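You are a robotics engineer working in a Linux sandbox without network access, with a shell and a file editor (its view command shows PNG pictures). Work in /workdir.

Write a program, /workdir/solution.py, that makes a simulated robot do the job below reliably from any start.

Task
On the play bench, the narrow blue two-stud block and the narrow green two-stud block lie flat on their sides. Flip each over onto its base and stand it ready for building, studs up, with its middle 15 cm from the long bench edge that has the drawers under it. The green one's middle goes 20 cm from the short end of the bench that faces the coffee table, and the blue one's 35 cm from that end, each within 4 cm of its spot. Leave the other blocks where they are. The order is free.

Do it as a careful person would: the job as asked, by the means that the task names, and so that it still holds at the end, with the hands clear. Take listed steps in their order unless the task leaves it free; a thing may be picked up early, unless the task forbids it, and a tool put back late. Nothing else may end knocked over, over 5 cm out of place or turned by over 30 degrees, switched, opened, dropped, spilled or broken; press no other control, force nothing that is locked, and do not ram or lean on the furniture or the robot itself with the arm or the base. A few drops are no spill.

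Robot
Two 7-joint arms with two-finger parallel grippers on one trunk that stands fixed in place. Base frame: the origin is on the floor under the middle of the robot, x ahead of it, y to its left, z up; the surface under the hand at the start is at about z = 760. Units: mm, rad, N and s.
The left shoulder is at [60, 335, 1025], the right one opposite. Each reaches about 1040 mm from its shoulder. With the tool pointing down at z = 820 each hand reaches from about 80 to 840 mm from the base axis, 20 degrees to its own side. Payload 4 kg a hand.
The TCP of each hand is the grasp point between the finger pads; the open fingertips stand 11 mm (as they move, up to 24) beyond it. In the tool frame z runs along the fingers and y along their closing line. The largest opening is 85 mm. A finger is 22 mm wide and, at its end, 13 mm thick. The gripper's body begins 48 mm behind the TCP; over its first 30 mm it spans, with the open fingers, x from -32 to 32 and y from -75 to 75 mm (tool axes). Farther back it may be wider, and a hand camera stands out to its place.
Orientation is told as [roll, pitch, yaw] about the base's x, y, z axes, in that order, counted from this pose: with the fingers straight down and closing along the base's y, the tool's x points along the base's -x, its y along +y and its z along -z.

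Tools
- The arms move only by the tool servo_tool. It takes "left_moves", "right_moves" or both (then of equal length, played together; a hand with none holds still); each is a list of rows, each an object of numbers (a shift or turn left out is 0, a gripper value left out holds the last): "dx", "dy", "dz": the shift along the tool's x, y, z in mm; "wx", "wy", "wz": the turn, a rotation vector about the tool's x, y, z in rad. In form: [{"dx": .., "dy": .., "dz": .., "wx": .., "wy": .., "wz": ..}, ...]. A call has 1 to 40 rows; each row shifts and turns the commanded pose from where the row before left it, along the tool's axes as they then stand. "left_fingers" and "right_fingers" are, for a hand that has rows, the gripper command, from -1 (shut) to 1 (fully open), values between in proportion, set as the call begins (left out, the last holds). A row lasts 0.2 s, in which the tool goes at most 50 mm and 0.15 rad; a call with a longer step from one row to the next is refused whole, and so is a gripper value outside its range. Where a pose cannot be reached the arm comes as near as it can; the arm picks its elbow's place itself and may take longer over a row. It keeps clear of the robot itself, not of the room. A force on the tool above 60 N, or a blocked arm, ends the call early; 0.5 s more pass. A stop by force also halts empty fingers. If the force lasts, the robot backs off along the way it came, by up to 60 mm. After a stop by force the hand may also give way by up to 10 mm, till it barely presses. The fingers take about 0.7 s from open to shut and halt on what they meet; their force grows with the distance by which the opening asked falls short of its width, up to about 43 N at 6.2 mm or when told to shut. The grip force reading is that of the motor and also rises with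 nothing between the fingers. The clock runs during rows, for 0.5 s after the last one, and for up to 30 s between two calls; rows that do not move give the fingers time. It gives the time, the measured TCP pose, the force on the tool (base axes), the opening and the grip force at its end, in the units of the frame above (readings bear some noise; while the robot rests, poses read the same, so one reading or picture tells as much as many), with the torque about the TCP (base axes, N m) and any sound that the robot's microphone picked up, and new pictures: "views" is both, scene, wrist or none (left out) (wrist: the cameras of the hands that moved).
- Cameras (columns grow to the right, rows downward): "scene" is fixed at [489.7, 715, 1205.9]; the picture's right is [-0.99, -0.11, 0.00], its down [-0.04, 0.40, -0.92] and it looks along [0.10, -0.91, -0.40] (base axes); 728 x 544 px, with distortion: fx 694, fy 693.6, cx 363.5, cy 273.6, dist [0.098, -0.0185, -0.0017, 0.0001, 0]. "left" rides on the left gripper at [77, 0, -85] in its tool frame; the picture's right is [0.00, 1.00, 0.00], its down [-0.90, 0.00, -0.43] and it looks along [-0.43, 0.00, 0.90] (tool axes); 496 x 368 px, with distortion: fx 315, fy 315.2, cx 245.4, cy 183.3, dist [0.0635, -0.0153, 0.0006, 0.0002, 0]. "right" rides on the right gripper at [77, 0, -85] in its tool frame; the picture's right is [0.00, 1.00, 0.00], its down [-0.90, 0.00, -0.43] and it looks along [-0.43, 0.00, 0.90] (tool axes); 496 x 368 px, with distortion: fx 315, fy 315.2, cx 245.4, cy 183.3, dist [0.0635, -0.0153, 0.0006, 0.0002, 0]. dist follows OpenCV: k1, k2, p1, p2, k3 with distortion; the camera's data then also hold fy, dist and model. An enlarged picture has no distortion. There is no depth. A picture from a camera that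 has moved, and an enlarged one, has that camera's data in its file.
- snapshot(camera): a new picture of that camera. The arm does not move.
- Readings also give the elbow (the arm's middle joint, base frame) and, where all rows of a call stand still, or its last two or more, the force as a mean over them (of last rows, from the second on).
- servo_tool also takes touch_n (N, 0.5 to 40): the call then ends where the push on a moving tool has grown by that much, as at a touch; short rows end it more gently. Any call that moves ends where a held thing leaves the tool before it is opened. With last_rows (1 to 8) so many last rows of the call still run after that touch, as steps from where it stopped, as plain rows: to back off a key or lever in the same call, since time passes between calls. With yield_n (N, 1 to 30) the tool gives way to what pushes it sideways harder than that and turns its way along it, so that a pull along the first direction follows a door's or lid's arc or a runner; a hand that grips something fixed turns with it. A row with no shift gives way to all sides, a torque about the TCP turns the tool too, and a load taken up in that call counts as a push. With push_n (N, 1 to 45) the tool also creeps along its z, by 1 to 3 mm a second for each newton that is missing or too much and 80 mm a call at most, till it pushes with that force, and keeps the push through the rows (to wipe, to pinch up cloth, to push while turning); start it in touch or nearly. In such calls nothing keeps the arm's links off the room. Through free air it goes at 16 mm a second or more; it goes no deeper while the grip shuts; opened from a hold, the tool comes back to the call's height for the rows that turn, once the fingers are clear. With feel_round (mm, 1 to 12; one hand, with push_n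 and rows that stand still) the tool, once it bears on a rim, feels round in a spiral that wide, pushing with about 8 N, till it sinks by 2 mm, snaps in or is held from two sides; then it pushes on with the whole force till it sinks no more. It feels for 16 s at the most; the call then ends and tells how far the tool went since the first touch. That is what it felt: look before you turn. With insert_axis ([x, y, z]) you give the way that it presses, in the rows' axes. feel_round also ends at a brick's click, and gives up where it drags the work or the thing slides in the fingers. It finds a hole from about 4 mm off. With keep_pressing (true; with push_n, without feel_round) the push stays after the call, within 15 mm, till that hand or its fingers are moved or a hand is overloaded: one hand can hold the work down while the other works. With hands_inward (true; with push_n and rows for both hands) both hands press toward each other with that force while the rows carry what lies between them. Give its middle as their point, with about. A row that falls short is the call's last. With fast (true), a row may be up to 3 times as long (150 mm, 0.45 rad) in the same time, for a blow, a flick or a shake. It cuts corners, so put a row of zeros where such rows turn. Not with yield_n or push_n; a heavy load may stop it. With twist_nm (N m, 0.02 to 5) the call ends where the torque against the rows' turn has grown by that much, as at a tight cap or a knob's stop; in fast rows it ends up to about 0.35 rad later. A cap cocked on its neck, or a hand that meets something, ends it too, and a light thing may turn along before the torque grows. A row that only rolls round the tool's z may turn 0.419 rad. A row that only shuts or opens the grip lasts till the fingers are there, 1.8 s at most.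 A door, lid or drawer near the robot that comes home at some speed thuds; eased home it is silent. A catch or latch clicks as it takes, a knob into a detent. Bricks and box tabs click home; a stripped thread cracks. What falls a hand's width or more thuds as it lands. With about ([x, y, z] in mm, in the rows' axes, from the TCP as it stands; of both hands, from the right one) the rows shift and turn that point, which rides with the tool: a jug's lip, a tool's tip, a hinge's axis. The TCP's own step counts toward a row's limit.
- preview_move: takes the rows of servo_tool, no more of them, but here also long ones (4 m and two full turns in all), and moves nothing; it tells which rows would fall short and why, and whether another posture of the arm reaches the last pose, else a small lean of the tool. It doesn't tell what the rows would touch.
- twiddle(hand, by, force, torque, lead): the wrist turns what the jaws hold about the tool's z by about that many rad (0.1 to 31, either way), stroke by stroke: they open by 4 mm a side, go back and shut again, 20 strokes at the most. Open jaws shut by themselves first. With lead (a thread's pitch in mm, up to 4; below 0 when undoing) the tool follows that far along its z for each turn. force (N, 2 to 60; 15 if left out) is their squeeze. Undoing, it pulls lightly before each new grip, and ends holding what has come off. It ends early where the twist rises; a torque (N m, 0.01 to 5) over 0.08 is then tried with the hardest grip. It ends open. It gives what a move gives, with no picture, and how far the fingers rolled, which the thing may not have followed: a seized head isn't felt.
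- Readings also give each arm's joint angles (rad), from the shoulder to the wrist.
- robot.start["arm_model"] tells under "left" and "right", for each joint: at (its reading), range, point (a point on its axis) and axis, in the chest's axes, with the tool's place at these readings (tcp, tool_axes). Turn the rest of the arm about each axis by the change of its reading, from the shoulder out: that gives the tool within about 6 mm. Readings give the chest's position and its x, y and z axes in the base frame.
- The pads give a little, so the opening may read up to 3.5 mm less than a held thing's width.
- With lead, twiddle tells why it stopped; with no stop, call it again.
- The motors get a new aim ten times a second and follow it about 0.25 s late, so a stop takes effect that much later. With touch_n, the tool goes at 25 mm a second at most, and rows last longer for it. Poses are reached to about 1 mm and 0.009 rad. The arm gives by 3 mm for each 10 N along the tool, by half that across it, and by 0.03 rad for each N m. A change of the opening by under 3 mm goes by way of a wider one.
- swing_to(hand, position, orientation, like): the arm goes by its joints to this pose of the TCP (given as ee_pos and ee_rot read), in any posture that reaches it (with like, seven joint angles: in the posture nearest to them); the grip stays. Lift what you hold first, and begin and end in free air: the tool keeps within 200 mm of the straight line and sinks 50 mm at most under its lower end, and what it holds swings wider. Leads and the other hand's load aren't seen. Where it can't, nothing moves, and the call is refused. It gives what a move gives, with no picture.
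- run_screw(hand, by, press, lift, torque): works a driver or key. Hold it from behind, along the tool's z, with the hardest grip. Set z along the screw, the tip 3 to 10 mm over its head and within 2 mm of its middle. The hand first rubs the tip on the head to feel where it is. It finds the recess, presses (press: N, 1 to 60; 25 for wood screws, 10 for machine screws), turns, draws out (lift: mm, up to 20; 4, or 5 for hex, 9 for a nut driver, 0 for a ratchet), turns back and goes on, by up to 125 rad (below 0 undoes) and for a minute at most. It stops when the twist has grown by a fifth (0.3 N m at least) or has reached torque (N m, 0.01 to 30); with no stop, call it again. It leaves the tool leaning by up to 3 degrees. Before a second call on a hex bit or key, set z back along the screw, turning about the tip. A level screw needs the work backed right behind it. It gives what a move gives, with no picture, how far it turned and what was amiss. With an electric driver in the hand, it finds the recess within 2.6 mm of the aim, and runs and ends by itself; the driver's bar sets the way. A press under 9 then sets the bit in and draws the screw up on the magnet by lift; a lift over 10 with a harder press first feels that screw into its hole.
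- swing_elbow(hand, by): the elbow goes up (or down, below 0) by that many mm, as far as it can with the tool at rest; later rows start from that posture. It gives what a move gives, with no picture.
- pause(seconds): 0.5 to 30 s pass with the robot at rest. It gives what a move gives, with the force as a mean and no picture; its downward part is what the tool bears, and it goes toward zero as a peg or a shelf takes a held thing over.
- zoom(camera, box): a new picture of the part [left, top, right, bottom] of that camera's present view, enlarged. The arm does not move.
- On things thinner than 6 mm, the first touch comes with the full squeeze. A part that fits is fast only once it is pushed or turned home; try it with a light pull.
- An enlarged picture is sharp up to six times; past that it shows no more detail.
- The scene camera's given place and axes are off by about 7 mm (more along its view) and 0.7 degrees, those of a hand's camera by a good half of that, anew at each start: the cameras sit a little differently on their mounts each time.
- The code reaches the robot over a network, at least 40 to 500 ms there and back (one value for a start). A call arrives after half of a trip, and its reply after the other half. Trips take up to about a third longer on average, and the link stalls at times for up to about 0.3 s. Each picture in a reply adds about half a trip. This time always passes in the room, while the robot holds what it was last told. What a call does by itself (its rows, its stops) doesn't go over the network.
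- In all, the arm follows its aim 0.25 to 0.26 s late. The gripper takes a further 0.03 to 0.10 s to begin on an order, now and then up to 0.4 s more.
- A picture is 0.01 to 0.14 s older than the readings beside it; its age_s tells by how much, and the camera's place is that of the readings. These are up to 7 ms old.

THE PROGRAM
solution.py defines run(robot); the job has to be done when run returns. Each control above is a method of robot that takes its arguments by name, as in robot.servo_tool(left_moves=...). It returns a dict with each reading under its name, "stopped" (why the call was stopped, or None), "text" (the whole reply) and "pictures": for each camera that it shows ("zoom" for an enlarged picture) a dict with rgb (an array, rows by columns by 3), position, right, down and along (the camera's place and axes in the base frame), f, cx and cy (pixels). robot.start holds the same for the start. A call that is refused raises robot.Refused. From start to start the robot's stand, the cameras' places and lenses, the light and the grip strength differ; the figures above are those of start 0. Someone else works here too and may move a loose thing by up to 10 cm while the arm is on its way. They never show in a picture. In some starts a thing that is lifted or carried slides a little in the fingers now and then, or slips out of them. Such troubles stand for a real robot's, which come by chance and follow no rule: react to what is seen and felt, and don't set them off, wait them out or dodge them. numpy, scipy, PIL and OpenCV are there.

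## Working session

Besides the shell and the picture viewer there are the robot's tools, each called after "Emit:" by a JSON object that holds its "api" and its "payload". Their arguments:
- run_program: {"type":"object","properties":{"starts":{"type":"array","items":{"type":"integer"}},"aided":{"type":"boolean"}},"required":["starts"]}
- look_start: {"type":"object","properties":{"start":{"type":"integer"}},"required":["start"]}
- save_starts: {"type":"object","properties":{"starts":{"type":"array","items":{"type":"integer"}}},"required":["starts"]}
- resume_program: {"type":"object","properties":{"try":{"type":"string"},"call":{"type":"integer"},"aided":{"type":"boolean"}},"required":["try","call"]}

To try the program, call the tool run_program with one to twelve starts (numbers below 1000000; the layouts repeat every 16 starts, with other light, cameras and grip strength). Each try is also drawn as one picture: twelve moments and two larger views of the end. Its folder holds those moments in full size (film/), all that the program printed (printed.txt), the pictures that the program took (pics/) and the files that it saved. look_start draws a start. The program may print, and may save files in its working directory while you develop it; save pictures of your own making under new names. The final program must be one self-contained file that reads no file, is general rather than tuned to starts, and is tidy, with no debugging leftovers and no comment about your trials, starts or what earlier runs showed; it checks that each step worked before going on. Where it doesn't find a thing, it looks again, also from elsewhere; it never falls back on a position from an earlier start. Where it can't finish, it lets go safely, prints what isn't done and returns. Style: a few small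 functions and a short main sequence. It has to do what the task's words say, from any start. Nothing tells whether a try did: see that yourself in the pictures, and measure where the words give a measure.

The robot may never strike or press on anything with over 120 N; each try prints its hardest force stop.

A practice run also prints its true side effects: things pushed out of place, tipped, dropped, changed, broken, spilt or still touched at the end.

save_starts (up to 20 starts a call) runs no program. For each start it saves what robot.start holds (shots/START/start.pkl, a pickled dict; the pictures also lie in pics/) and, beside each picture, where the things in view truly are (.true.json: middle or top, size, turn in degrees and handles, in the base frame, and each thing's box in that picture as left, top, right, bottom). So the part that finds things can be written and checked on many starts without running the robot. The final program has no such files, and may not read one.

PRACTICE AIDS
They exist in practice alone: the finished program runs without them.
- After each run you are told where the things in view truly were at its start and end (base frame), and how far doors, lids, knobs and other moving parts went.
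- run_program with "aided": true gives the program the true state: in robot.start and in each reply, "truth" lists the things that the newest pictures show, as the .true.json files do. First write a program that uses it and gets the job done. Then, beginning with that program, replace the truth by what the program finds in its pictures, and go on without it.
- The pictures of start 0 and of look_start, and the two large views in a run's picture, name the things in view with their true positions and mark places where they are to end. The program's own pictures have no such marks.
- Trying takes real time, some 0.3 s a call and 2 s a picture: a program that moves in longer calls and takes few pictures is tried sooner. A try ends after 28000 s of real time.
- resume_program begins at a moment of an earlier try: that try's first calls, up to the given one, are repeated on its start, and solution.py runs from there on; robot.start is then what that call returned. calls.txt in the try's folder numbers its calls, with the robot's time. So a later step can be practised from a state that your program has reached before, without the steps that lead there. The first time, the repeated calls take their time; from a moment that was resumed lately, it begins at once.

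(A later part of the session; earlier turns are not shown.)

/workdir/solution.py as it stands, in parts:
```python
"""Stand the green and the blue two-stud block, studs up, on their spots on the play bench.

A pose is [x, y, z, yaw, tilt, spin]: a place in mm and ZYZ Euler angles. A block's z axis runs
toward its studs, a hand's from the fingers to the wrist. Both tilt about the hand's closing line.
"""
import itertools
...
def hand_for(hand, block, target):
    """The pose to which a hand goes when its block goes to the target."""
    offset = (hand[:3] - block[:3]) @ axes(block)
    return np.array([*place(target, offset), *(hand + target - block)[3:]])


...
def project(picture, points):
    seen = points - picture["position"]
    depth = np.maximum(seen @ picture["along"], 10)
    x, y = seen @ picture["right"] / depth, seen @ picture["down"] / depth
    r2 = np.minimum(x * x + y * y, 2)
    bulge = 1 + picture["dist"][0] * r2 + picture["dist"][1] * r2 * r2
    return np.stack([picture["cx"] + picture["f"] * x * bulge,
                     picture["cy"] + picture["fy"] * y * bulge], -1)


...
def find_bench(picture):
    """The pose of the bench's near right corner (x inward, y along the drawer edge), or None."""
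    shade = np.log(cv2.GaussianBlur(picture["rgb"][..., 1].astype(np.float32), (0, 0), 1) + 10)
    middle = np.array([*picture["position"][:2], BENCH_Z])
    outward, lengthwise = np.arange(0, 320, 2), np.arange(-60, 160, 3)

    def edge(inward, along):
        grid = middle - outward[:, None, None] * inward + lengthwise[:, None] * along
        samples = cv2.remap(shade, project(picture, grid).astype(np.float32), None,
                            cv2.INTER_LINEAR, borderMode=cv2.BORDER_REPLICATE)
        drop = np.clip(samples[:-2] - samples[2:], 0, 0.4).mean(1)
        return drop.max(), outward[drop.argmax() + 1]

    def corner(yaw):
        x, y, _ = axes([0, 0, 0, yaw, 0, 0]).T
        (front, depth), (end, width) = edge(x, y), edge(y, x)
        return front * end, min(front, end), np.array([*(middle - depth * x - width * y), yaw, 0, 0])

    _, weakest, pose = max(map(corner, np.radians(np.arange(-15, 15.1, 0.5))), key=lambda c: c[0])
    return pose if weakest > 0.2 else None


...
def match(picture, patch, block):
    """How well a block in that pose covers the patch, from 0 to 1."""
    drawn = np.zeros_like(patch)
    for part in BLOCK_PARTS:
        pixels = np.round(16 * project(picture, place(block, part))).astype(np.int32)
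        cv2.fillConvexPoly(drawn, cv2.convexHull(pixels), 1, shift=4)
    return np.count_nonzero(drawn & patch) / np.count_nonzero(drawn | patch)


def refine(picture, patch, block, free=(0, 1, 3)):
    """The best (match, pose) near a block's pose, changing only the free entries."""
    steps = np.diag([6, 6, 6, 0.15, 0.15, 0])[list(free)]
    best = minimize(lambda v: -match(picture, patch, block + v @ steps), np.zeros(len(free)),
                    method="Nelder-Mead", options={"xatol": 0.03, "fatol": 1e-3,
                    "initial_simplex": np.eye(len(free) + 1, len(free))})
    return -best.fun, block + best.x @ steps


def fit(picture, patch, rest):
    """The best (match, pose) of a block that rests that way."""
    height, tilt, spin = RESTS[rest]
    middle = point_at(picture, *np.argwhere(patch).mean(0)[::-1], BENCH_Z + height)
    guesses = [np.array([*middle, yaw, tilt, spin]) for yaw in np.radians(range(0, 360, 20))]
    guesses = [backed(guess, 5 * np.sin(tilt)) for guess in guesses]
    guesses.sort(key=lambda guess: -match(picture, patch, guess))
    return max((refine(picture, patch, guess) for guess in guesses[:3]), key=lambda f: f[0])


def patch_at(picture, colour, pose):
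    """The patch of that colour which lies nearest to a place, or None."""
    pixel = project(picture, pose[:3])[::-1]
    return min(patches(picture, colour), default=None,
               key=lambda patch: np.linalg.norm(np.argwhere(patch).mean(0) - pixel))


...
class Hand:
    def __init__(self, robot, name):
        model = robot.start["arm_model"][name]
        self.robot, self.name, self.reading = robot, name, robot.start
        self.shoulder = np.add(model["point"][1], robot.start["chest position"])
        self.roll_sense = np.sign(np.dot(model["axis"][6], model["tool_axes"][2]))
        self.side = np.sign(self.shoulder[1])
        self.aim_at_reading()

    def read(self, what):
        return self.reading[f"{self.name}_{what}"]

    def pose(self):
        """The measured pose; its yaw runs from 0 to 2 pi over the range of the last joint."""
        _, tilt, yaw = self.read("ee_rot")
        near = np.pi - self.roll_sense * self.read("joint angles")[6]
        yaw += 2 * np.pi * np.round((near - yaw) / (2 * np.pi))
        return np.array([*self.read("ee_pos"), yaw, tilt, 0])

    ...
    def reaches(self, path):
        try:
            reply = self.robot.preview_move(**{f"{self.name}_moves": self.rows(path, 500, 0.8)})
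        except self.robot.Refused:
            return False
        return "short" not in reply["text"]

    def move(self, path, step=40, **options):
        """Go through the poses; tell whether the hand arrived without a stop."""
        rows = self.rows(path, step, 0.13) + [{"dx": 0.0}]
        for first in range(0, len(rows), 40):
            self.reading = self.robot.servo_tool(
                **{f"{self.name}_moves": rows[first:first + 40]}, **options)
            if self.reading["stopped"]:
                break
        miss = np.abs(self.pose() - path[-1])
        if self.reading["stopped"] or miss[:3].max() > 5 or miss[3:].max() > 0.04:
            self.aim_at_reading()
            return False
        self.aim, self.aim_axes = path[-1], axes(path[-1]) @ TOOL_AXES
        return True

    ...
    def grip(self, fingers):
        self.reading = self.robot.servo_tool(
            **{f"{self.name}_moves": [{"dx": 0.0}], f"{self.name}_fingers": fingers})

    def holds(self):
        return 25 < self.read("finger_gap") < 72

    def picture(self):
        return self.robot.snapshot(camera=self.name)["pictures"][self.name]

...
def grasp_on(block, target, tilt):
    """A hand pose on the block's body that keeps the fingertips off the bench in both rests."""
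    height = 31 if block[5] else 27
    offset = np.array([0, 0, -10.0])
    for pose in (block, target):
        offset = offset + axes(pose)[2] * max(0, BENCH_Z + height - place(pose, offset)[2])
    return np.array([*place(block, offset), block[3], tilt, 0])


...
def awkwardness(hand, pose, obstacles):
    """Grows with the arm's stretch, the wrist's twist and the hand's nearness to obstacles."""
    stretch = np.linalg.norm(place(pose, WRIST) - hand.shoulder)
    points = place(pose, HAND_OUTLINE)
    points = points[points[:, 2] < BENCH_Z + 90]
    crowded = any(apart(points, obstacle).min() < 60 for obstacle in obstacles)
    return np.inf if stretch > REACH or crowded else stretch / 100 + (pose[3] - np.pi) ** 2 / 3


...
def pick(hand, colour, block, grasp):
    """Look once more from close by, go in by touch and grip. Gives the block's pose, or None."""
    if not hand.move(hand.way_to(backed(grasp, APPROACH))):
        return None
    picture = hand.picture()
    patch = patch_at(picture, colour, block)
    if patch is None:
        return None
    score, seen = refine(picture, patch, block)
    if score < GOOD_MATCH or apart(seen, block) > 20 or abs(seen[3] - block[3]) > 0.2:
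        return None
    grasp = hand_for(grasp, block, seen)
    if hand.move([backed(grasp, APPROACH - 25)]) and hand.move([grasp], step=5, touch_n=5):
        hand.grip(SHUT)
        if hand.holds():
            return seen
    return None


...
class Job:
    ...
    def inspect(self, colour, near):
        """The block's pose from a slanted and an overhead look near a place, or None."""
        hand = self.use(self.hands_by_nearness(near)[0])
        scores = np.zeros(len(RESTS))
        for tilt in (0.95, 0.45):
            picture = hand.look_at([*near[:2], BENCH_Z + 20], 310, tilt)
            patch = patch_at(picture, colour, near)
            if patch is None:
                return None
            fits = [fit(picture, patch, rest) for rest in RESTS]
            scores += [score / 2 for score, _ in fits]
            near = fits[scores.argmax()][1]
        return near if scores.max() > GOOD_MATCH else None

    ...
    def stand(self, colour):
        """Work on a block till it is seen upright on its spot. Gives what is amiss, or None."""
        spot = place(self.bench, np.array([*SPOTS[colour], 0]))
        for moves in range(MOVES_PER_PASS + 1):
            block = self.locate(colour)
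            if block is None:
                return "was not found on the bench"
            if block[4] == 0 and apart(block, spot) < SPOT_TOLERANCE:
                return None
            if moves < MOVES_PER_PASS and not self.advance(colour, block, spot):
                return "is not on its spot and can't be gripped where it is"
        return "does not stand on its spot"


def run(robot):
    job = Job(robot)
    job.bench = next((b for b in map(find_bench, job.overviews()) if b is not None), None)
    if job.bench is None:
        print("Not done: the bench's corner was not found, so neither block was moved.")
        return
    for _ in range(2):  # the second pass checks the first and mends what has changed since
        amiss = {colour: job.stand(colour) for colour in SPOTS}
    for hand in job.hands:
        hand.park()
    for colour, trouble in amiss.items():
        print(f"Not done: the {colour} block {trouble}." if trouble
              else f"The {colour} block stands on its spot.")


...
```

```bash
cd /workdir; cat > core.py <<'EOF'
"""Stand the green and the blue two-stud block, studs up, on their spots on the play bench.

A pose is [x, y, z, yaw, tilt, spin]: a place in mm and ZYZ Euler angles. A block's z axis runs
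toward its studs and a hand's from the fingers to the wrist; a hand closes along its y axis.
"""
import itertools

import cv2
import numpy as np
from scipy.optimize import minimize
from scipy.spatial.transform import Rotation

QUARTER = np.pi / 2
BENCH_Z = 760.0
SPOTS = {"green": (150, 200), "blue": (150, 350)}  # from the drawer edge, from the short end
SPOT_TOLERANCE = 25
MOVES_PER_PASS = 7

# The ways a block can rest: height of its middle, tilt, spin.
RESTS = {"base": (29, 0, 0), "side": (16.5, QUARTER, 0),
         "end": (33, QUARTER, QUARTER), "studs": (29, np.pi, 0)}
BODY = np.array(list(itertools.product((-16.5, 16.5), (-33, 33), (-29, 9))))
STUD = np.array([[r * np.cos(a), r * np.sin(a), z] for r, z in ((14.5, 9), (14.5, 24), (11, 29))
                 for a in np.radians(range(0, 360, 30))])
BLOCK_PARTS = (BODY, STUD + [0, 16.5, 0], STUD - [0, 16.5, 0])
BLOCK = np.vstack(BLOCK_PARTS)
GOOD_MATCH = 0.82

TOOL_AXES = np.diag([-1.0, 1.0, -1.0])
CAMERA, CAMERA_ALONG = np.array([-77, 0, 85]), np.array([0.43, 0, -0.9])
WRIST = np.array([0, 0, 310])
HAND_OUTLINE = np.array([[x, side * y, z] for side in (-1, 0, 1) for x, y, z in (
    (0, 56, -15), (0, 75, 25), (-32, 75, 60), (32, 75, 60), (55, 20, 82), (-90, 20, 81),
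    (40, 40, 140), (-80, 45, 140))])
ELBOW_UP = [0, 0.2, 0, 1.6, 0, 0.9, 0]
REACH = 712  # shoulder to wrist
LOOK_DOWN = 0.44  # the tilt at which a hand's camera looks straight down
STEEP, SHALLOW = np.radians(50), np.radians(40)  # tilts of a flip: camera above, camera below
TRAVEL_Z = BENCH_Z + 120
APPROACH, LIFT = 80, 45
OPEN, SHUT = 1.0, -1.0


# ---------------------------------------------------------------- geometry

def axes(pose):
    return Rotation.from_euler("ZYZ", pose[3:]).as_matrix()


def place(pose, points):
    return pose[:3] + points @ axes(pose).T


def within(pose, points):
    return (points - pose[:3]) @ axes(pose)


def backed(pose, distance):
    return np.array([*place(pose, np.array([0, 0, distance])), *pose[3:]])


def raised(pose, z):
    return np.array([*pose[:2], max(pose[2], z), *pose[3:]])


def apart(a, b):
    return np.linalg.norm(a[..., :2] - b[..., :2], axis=-1)


def hand_for(hand, block, target):
    """The pose to which a hand goes when its block goes to the target."""
    return np.array([*place(target, within(block, hand[:3])), *(hand + target - block)[3:]])


def lean_and_roll(pose):
    """A pose in terms that, changed evenly, roll the hand while its wrist takes a short way."""
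    yaw, tilt, spin = pose[3:]
    return np.array([*pose[:3], -tilt * np.sin(yaw), tilt * np.cos(yaw), yaw + spin])


def tool_axes(state):
    lean, roll = Rotation.from_rotvec([[*state[3:5], 0], [0, 0, state[5]]]).as_matrix()
    return lean @ roll @ TOOL_AXES


# ---------------------------------------------------------------- seeing

def project(picture, points):
    seen = points - picture["position"]
    depth = np.maximum(seen @ picture["along"], 10)
    x, y = seen @ picture["right"] / depth, seen @ picture["down"] / depth
    r2 = np.minimum(x * x + y * y, 2)
    bulge = 1 + picture["dist"][0] * r2 + picture["dist"][1] * r2 * r2
    return np.stack([picture["cx"] + picture["f"] * x * bulge,
                     picture["cy"] + picture["fy"] * y * bulge], -1)


def point_at(picture, u, v, z):
    ray = picture["along"] + ((u - picture["cx"]) * picture["right"]
                              + (v - picture["cy"]) * picture["down"]) / picture["f"]
    return picture["position"] + ray * (z - picture["position"][2]) / ray[2]


def find_bench(picture):
    """The pose of the bench's near right corner (x inward, y along the drawer edge), or None."""
    shade = np.log(cv2.GaussianBlur(picture["rgb"][..., 1].astype(np.float32), (0, 0), 1) + 10)
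    middle = np.array([*picture["position"][:2], BENCH_Z])
    outward, lengthwise = np.arange(0, 320, 2), np.arange(-60, 160, 3)

    def edge(inward, along):
        grid = middle - outward[:, None, None] * inward + lengthwise[:, None] * along
        samples = cv2.remap(shade, project(picture, grid).astype(np.float32), None,
                            cv2.INTER_LINEAR, borderMode=cv2.BORDER_REPLICATE)
        drop = np.clip(samples[:-2] - samples[2:], 0, 0.4).mean(1)
        return drop.max(), outward[drop.argmax() + 1]

    def corner(yaw):
        x, y, _ = axes([0, 0, 0, yaw, 0, 0]).T
        (front, depth), (end, width) = edge(x, y), edge(y, x)
        return front * end, min(front, end), np.array([*(middle - depth * x - width * y), yaw, 0, 0])

    _, weakest, pose = max(map(corner, np.radians(np.arange(-15, 15.1, 0.5))), key=lambda c: c[0])
    return pose if weakest > 0.2 else None


def patches(picture, colour):
    """A mask for each patch of that colour that lies wholly in the picture."""
    red, green, blue = cv2.split(cv2.GaussianBlur(picture["rgb"].astype(np.float32), (0, 0), 0.8))
    own, other = (blue, green) if colour == "blue" else (green, blue)
    mask = cv2.dilate((own > 1.15 * np.maximum(red, other) + 4).astype(np.uint8), None)
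    contours, _ = cv2.findContours(mask, cv2.RETR_EXTERNAL, cv2.CHAIN_APPROX_SIMPLE)
    found = [cv2.drawContours(np.zeros_like(mask), [contour], 0, 1, cv2.FILLED)
             for contour in contours if cv2.contourArea(contour) > 500]
    return [patch for patch in found if patch[1:-1, 1:-1].sum() == patch.sum()]


def patch_at(picture, colour, pose):
    """The patch of that colour which lies nearest to a place, or None."""
    pixel = project(picture, pose[:3])[::-1]
    return min(patches(picture, colour), default=None,
               key=lambda patch: np.linalg.norm(np.argwhere(patch).mean(0) - pixel))


def match(picture, patch, block):
    """How well a block in that pose covers the patch, from 0 to 1."""
    drawn = np.zeros_like(patch)
    for part in BLOCK_PARTS:
        pixels = np.round(16 * project(picture, place(block, part))).astype(np.int32)
        cv2.fillConvexPoly(drawn, cv2.convexHull(pixels), 1, shift=4)
    return np.count_nonzero(drawn & patch) / np.count_nonzero(drawn | patch)


def refine(picture, patch, block):
    """The best (match, pose) that sliding and turning the block on the bench gives."""
    steps = np.diag([6, 6, 0, 0.15, 0, 0])[[0, 1, 3]]
    best = minimize(lambda v: -match(picture, patch, block + v @ steps), np.zeros(3),
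                    method="Nelder-Mead",
                    options={"xatol": 0.03, "fatol": 1e-3, "initial_simplex": np.eye(4, 3)})
    return -best.fun, block + best.x @ steps


def fit(picture, patch, rest):
    """The best (match, pose) of a block that rests that way."""
    height, tilt, spin = RESTS[rest]
    middle = point_at(picture, *np.argwhere(patch).mean(0)[::-1], BENCH_Z + height)
    guesses = [backed(np.array([*middle, yaw, tilt, spin]), 5 * np.sin(tilt))
               for yaw in np.radians(range(0, 360, 20))]
    guesses.sort(key=lambda guess: -match(picture, patch, guess))
    return max((refine(picture, patch, guess) for guess in guesses[:3]), key=lambda f: f[0])


def find_block(picture, colour, bench):
    """The pose of the thing on the bench that looks most like the block, or None."""
    fits = [fit(picture, patch, rest) for patch in patches(picture, colour) for rest in RESTS]
    fits = [(score, block) for score, block in fits
            if score > GOOD_MATCH and within(bench, block[:3])[:2].min() > 0]
    return max(fits, key=lambda f: f[0])[1] if fits else None


# ---------------------------------------------------------------- moving

class Hand:
    def __init__(self, robot, name):
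        model = robot.start["arm_model"][name]
        self.robot, self.name, self.reading = robot, name, robot.start
        self.shoulder = np.add(model["point"][1], robot.start["chest position"])
        self.roll_sense = np.sign(np.dot(model["axis"][6], model["tool_axes"][2]))
        self.side = np.sign(self.shoulder[1])
        self.home = np.array([540, 350 * self.side, BENCH_Z + 320, np.pi, LOOK_DOWN, 0])
        self.aim = self.pose()

    def read(self, what):
        return self.reading[f"{self.name}_{what}"]

    def pose(self):
        """The measured pose; yaw plus spin runs from 0 to 2 pi over the range of the wrist."""
        yaw, tilt, spin = Rotation.from_euler("xyz", np.add(self.read("ee_rot"), 1e-5)).as_euler("ZYZ")
        joints = self.read("joint angles")
        roll = np.pi - self.roll_sense * (joints[4] + joints[6])
        spin += 2 * np.pi * np.round((roll - yaw - spin) / (2 * np.pi))
        return np.array([*self.read("ee_pos"), yaw, tilt, spin])

    def rows(self, path, step, turn):
        last, rows = lean_and_roll(self.aim), []
        for goal in map(lean_and_roll, path):
            way = goal - last
            count = max(np.linalg.norm(way[:3]) / step, (np.hypot(*way[3:5]) + abs(way[5])) / turn, 1)
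            for state in np.linspace(last, goal, int(np.ceil(count)) + 1)[1:]:
                row = [*(state - last)[:3] @ tool_axes(last),
                       *Rotation.from_matrix(tool_axes(last).T @ tool_axes(state)).as_rotvec()]
                rows.append(dict(zip(("dx", "dy", "dz", "wx", "wy", "wz"), map(float, row))))
                last = state
        return rows

    def reaches(self, path):
        try:
            reply = self.robot.preview_move(**{f"{self.name}_moves": self.rows(path, 150, 0.4)})
        except self.robot.Refused:
            return False
        return "short" not in reply["text"]

    def move(self, path, step=40, **options):
        """Go through the poses; tell whether the hand arrived without a stop."""
        rows = self.rows(path, step, 0.145) + [{"dx": 0.0}]
        for first in range(0, len(rows), 40):
            self.reading = self.robot.servo_tool(
                **{f"{self.name}_moves": rows[first:first + 40]}, **options)
            if self.reading["stopped"]:
                break
        miss = np.abs(lean_and_roll(self.pose()) - lean_and_roll(path[-1]))
        arrived = not self.reading["stopped"] and miss[:3].max() < 7 and miss[3:].max() < 0.04
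        self.aim = path[-1] if arrived else self.pose()
        return arrived

    def way_to(self, pose):
        return [raised(self.aim, TRAVEL_Z), raised(pose, TRAVEL_Z), pose]

    def park(self):
        """Go home, high above the bench, and take the usual posture there."""
        if np.array_equal(self.aim, self.home):
            return
        if self.aim[2] < BENCH_Z + 200:
            self.move(self.way_to(self.home))
        try:
            self.reading = self.robot.swing_to(hand=self.name, position=self.home[:3].tolist(),
                                               orientation=[0, LOOK_DOWN, np.pi], like=ELBOW_UP)
            self.aim = self.pose() if self.reading["stopped"] else self.home
        except self.robot.Refused:
            self.move(self.way_to(self.home))

    def grip(self, fingers):
        self.reading = self.robot.servo_tool(
            **{f"{self.name}_moves": [{"dx": 0.0}], f"{self.name}_fingers": fingers})

    def picture(self):
        return self.robot.snapshot(camera=self.name)["pictures"][self.name]

    def look_down(self, x, y, height):
        """A picture from straight above a place on the bench."""
        pose = np.array([x, y, BENCH_Z, np.pi, LOOK_DOWN, 0])
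        pose[:3] = place(pose, -CAMERA - height * CAMERA_ALONG)
        if not self.move(self.way_to(pose)):
            self.park()
            self.move(self.way_to(pose))
        return self.picture()


# ---------------------------------------------------------------- planning

def resting(point, yaw, tilt, spin):
    block = np.array([*point[:3], yaw, tilt, spin])
    block[2] += BENCH_Z - place(block, BLOCK)[:, 2].min()
    return block


def both_ways(block):
    """The two poses that tell the same block: it is the same after half a turn about its studs."""
    return [np.array([*block[:3], yaw % (2 * np.pi), tilt, block[5]])
            for yaw, tilt in ((block[3], block[4]), (block[3] + np.pi, -block[4]))]


def grasp_on(block, target, tilt):
    """A hand pose on the block's body that keeps the fingertips off the bench in both rests."""
    offset = np.array([0, 0, -10.0])
    for pose in (block, target):
        height = 32 if block[5] else 30 if pose[4] == 0 else 26
        offset = offset + axes(pose)[2] * max(0, BENCH_Z + height - place(pose, offset)[2])
    return np.array([*place(block, offset), block[3], tilt, 0])


def flip_tilt(block):
    """The hand's tilt for a flip: it comes from the side to which the studs point."""
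    return STEEP if block[4] > 0 else -SHALLOW


def awkwardness(hand, pose, obstacles):
    """Grows with the arm's stretch, the wrist's twist and the hand's nearness to obstacles."""
    stretch = np.array([np.linalg.norm(place(p, WRIST) - hand.shoulder)
                        for p in (pose, raised(backed(pose, APPROACH), TRAVEL_Z))])
    points = place(pose, HAND_OUTLINE)
    gaps = apart(points[points[:, 2] < BENCH_Z + 100, None], obstacles)
    if stretch.max() > REACH or gaps.min(initial=np.inf) < 25:
        return np.inf
    return np.mean(((stretch - 500) / 150) ** 2) + (pose[3] - np.pi) ** 2 / 4


def plans(hand, block, spot, stopovers, obstacles, flip):
    """Each (cost, block, grasp, target) that flips the block by a quarter turn, or only moves it.

    A block that ends upright goes to its spot, any other to a stopover where it can be flipped.
    """
    for start in both_ways(block):
        tilt = start[4] - np.sign(start[4]) * QUARTER * flip
        for point, yaw in itertools.product(stopovers if tilt else [spot],
                                            np.radians(range(0, 361, 30))):
            target = resting(point, yaw, tilt, block[5])
            cost = apart(start, target) / 200 + abs(yaw - start[3]) / 3
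            if tilt:
                cost += min(awkwardness(hand, grasp_on(way, way, flip_tilt(way)), obstacles)
                            for way in both_ways(target))
            if cost == np.inf:
                continue
            for lean in [flip_tilt(start)] if flip else (-0.6, -0.3, 0, 0.3, 0.6):
                grasp = grasp_on(start, target, lean)
                yield (cost + awkwardness(hand, grasp, obstacles)
                       + awkwardness(hand, hand_for(grasp, start, target), obstacles),
                       start, grasp, target)


def carry_path(grasp, put):
    return [raised(grasp, grasp[2] + LIFT), raised(put, put[2] + LIFT)]


def can_follow(hand, block, grasp, target):
    put = hand_for(grasp, block, target)
    return hand.reaches(hand.way_to(backed(grasp, APPROACH)) + [grasp] + carry_path(grasp, put)
                        + [put, raised(backed(put, APPROACH), TRAVEL_Z)])


# ---------------------------------------------------------------- handling

def holds(hand, block):
    return abs(hand.read("finger_gap") - (33 if block[5] else 66) + 1) < 4


def pick(hand, colour, block, grasp):
    """Look once more from close by, go in by touch and grip. Gives the block's pose, or None."""
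    if not hand.move(hand.way_to(backed(grasp, APPROACH))):
        return None
    picture = hand.picture()
    patch = patch_at(picture, colour, block)
    if patch is None:
        return None
    score, seen = refine(picture, patch, block)
    if score < GOOD_MATCH or apart(seen, block) > 20 or abs(seen[3] - block[3]) > 0.2:
        return None
    grasp = hand_for(grasp, block, seen)
    if hand.move([backed(grasp, APPROACH - 20), grasp], step=5, touch_n=5):
        hand.grip(SHUT)
        if holds(hand, block):
            return seen
    return None


def put_down(hand, block, target):
    """Carry the block low over the bench and, unless it has slipped out, lower it till it stands."""
    hand.move(carry_path(hand.aim, hand_for(hand.aim, block, target)), step=25)
    if hand.read("finger_gap") > 10:
        hand.move([np.array([*hand.aim[:2], BENCH_Z + 15, *hand.aim[3:]])], step=2.5, touch_n=3)


def let_go(hand):
    hand.grip(OPEN)
    hand.move([backed(hand.aim, APPROACH)], step=20)


# ---------------------------------------------------------------- the job

class Job:
    def __init__(self, robot):
        self.hands = [Hand(robot, "right"), Hand(robot, "left")]
        self.busy, self.bench, self.blocks = None, None, {}

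    def nearest_hands(self, point):
        return sorted(self.hands, key=lambda h: apart(h.shoulder, point) - 100 * (h is self.busy))

    def use(self, hand):
        """Get the other hand out of the way."""
        for other in self.hands:
            if other is not hand:
                other.park()
        self.busy = hand
        return hand

    def survey(self, wanted):
        """Look down from one place after another till the bench and the wanted blocks are found."""
        for x, y in ((620, -230), (620, 230), (680, -150), (680, 150), (570, -300), (650, 420)):
            if all(colour in self.blocks for colour in wanted):
                return
            picture = self.use(self.hands[y > 0]).look_down(x, y, 470)
            if self.bench is None:
                self.bench = find_bench(picture)
            if self.bench is not None:
                for colour in set(wanted) - set(self.blocks):
                    block = find_block(picture, colour, self.bench)
                    if block is not None:
                        self.blocks[colour] = block

    def inspect(self, colour, near):
        """The block's pose from a slanted and an overhead look near a place, or None."""
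        hand = self.use(self.nearest_hands(near)[0])
        scores = np.zeros(len(RESTS))
        for aside in (140 * hand.side, 0):
            picture = hand.look_down(near[0], near[1] + aside, 330)
            patch = patch_at(picture, colour, near)
            if patch is not None:
                fits = [fit(picture, patch, rest) for rest in RESTS]
                scores += [score / 2 for score, _ in fits]
                near = fits[scores.argmax()][1]
        return near if scores.max() > GOOD_MATCH else None

    def locate(self, colour):
        for _ in range(4):
            self.survey([colour])
            if colour not in self.blocks:
                break
            block = self.inspect(colour, self.blocks.pop(colour))
            if block is not None:
                self.blocks[colour] = block
                return block
        return None

    def plan(self, colour, spot):
        """The easiest (hand, block, grasp, target) that an arm can follow, or None."""
        block = self.blocks[colour]
        obstacles = np.array([point for other, pose in self.blocks.items() if other != colour
                              for point in place(pose, BLOCK)]).reshape(-1, 3)
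        along = max(within(self.bench, block[:3])[1], 120)
        stopovers = [place(self.bench, np.array([depth, along + shift, 0]))
                     for depth in (90, 140) for shift in (0, 100, 200)]
        for flip, hand in itertools.product((True, False) if block[4] else (False,),
                                            self.nearest_hands(block)):
            ranked = sorted(plans(hand, block, spot, stopovers, obstacles, flip), key=lambda p: p[0])
            for cost, *plan in ranked[:12]:
                if cost < np.inf and can_follow(self.use(hand), *plan):
                    return hand, *plan
        return None

    def stand(self, colour):
        """Work on a block till it is seen upright on its spot. Gives what is amiss, or None."""
        spot = place(self.bench, np.array([*SPOTS[colour], 0]))
        for moves_left in range(MOVES_PER_PASS, -1, -1):
            block = self.locate(colour)
            if block is None:
                return "was not found on the bench"
            if block[4] == 0 and apart(block, spot) < SPOT_TOLERANCE:
                return None
            plan = self.plan(colour, spot) if moves_left else None
            if plan is None:
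                return "could not be brought upright onto its spot"
            hand, block, grasp, target = plan
            held = pick(hand, colour, block, grasp)
            if held is not None:
                put_down(hand, held, target)
                self.blocks[colour] = resting(hand.aim, *target[3:])
            let_go(hand)


def run(robot):
    job = Job(robot)
    job.survey(SPOTS)
    amiss = dict.fromkeys(SPOTS, "was not moved, since the bench's corner was not found")
    if job.bench is not None:
        for _ in range(2):  # the second pass checks the first and mends what has changed since
            amiss = {colour: job.stand(colour) for colour in SPOTS}
    for hand in job.hands:
        hand.park()
    for colour, trouble in amiss.items():
        print(f"Not done: the {colour} block {trouble}." if trouble
              else f"The {colour} block stands on its spot.")
EOF
cat > dev.py <<'EOF'


# ======== development wrapper
np.set_printoptions(precision=1, suppress=True, linewidth=200)
LOG = []
def _f(p):
    return None if p is None else '[%.0f %.0f %.0f|%.0f %.0f %.0f]' % (*p[:3], *np.degrees(p[3:]))
def _truth(r):
    return [(t['centre'], t['yaw'], t['tilt']) for t in r.get('truth', []) if t['name'] == 'two-stud block']
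def _log(*a):
    LOG.append(' '.join(str(x) for x in a))
def _state(self):
    r = self.reading
    return f"t={r['time_s']} gap {self.read('finger_gap')} j {np.array(self.read('joint angles'))} elb {self.read('elbow')[2]:.0f} " + str({k: v for k, v in r.items() if 'sound' in k or 'heard' in k} or '') + (r['stopped'] or '')[:110]
_move = Hand.move
def move(self, path, step=40, **o):
    ok = _move(self, path, step, **o)
    _log('  move', self.name, _f(path[-1]), 'miss', (lean_and_roll(self.pose()) - lean_and_roll(path[-1])) * [1, 1, 1, 57, 57, 57], ok, _state(self))
    if step == 25 and 'truth' in self.reading: _log('  HELD', _f(self.pose()), _truth(self.robot.snapshot(camera=self.name)))
    return ok
Hand.move = move
_park = Hand.park
def park(self):
    r = self.reading; _park(self)
    if r is not self.reading: _log('  park', self.name, (lean_and_roll(self.pose()) - lean_and_roll(self.home)) * [1, 1, 1, 57, 57, 57], _state(self))
Hand.park = park
_grip = Hand.grip
def grip(self, f):
    _grip(self, f); _log('  grip', f, self.read('finger_force'), self.read('wrist_force'), 'z', self.read('ee_pos')[2], _state(self))
Hand.grip = grip
def picture(self):
    r = self.robot.snapshot(camera=self.name); _log('  pic', _truth(r)); return r['pictures'][self.name]
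Hand.picture = picture
_reaches = Hand.reaches
def reaches(self, path):
    ok = _reaches(self, path)
    if not ok:
        try: why = self.robot.preview_move(**{f"{self.name}_moves": self.rows(path, 150, 0.4)})['text'][:170]
        except Exception as e: why = repr(e)
        _log('  unreachable', _f(path[3]), _f(path[-2]), why)
    return ok
Hand.reaches = reaches
_fit, _refine, _plan, _inspect, _bench = fit, refine, Job.plan, Job.inspect, find_bench
_depth = [0]
def fit(p, m, rest):
    _depth[0] += 1; s, b = _fit(p, m, rest); _depth[0] -= 1
    _log('    fit', rest, round(s, 3), _f(b)); return s, b
def refine(p, m, b, **k):
    s, o = _refine(p, m, b, **k)
    if not _depth[0]: _log('  REFINE', round(s, 3), _f(b), '->', _f(o))
    return s, o
def plan(self, *a):
    p = _plan(self, *a); _log('PLAN', p and (p[0].name, [_f(x) for x in p[1:]])); return p
Job.plan = plan
def inspect(self, c, n):
    b = _inspect(self, c, n); _log('SEEN', c, _f(b)); return b
Job.inspect = inspect
def find_bench(p):
    b = _bench(p); _log('BENCH', _f(b)); return b
_run = run
def run(robot):
    try: _run(robot)
    finally: open('log.txt', 'w').write('\n'.join(LOG) + '\n')
EOF
cat core.py dev.py > solution.py
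cat > cover.py <<'EOF'
import core,pickle,time,sys
from core import *
class R: start=pickle.load(open('shots/0/start.pkl','rb'))
core.can_follow=lambda *a:True
Hand.park=lambda s:None
f=lambda p:'[%.0f %.0f %.0f|%.0f %.0f %.0f]' % (*p[:3], *np.degrees(p[3:]))
def sim(corner,col,d,a,yaw,rest,show=False):
    j=Job(R); j.bench=np.array([*corner,760,0,0,0.]); P=lambda d,a:place(j.bench,np.array([d,a,0.]))
    j.blocks={'green':resting(P(150,200),1,0,0),'blue':resting(P(164,560),0,QUARTER,0)}
    j.blocks[col]=resting(P(d,a),np.radians(yaw),*RESTS[rest][1:]); spot=P(*SPOTS[col])
    for n in range(1,6):
        p=j.plan(col,spot)
        if p is None: return 'X' if n==1 else 'x'
        j.busy=p[0]
        if show: print('  ',p[0].name,[f(x) for x in (*p[1:],hand_for(p[2],p[1],p[3]))])
        t=p[3]; j.blocks[col]=t if t[4]>=0 else both_ways(t)[1]
        if t[4]==0: return str(n)
    return 'L'
if __name__=='__main__':
  for c in ((500,-350),(550,-350),(550,-400)):
    t=time.time(); print(c); sim(c,'green',226,110,180,'side',1); sim(c,'blue',164,560,0,'side',1); print(time.time()-t)
  for c in ((500,-350),(550,-400)):
    for col,d,a in (('green',226,110),('green',310,110),('green',150,200),('blue',164,560),('blue',255,500),('blue',70,560),('blue',150,350),('blue',190,310)):
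        print(c,col,d,a,''.join(sim(c,col,d,a,y,'side') for y in range(0,360,30)),flush=True)
EOF
python cover.py
```

```text
(500, -350)
   right ['[726 -240 776|180 90 0]', '[725 -240 786|180 50 0]', '[650 -150 789|90 0 0]', '[650 -160 790|90 -40 0]']
   left ['[664 210 776|180 -90 0]', '[654 210 786|180 17 0]', '[590 210 776|240 -90 0]', '[585 201 786|240 17 0]']
   left ['[590 210 776|240 -90 0]', '[590 211 786|240 -40 0]', '[650 0 789|180 0 0]', '[640 0 790|180 50 0]']
0.9893324375152588
(550, -350)
   right ['[776 -240 776|180 90 0]', '[775 -240 786|180 50 0]', '[700 -150 789|60 0 0]', '[695 -158 790|60 -40 0]']
   left ['[714 210 776|180 -90 0]', '[704 210 786|180 34 0]', '[640 210 776|240 -90 0]', '[635 201 786|240 34 0]']
   left ['[640 210 776|240 -90 0]', '[635 201 786|240 34 0]', '[640 210 776|240 -90 0]', '[635 201 786|240 34 0]']
   left ['[640 210 776|240 -90 0]', '[635 201 786|240 34 0]', '[640 210 776|240 -90 0]', '[635 201 786|240 34 0]']
   left ['[640 210 776|240 -90 0]', '[635 201 786|240 34 0]', '[640 210 776|240 -90 0]', '[635 201 786|240 34 0]']
   left ['[640 210 776|240 -90 0]', '[635 201 786|240 34 0]', '[640 210 776|240 -90 0]', '[635 201 786|240 34 0]']
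4.365787506103516
(550, -400)
   right ['[776 -290 776|180 90 0]', '[775 -290 786|180 50 0]', '[700 -200 789|60 0 0]', '[695 -208 790|60 -40 0]']
   left ['[714 160 776|180 -90 0]', '[704 160 786|180 34 0]', '[640 160 776|240 -90 0]', '[635 151 786|240 34 0]']
   left ['[640 160 776|60 90 0]', '[635 151 786|60 17 0]', '[640 160 776|120 90 0]', '[645 151 786|120 17 0]']
   left ['[640 160 776|300 -90 0]', '[640 161 786|300 -40 0]', '[700 -50 789|180 0 0]', '[690 -50 790|180 50 0]']
1.7244997024536133
(500, -350) green 226 110 222211111122
(500, -350) green 310 110 222X11111X22
(500, -350) green 150 200 222111111122
(500, -350) blue 164 560 222111111122
(500, -350) blue 255 500 222111111222
(500, -350) blue 70 560 221111111122
(500, -350) blue 150 350 222111122222
(500, -350) blue 190 310 X22112X2222X
(550, -400) green 226 110 322X11111X33
(550, -400) green 310 110 32XXX1111XX3
(550, -400) green 150 200 333111111133
(550, -400) blue 164 560 333111111123
(550, -400) blue 255 500 LLXX11111X2L
(550, -400) blue 70 560 331111111123
(550, -400) blue 150 350 222111122232
(550, -400) blue 190 310 XXX112X22X2X
```

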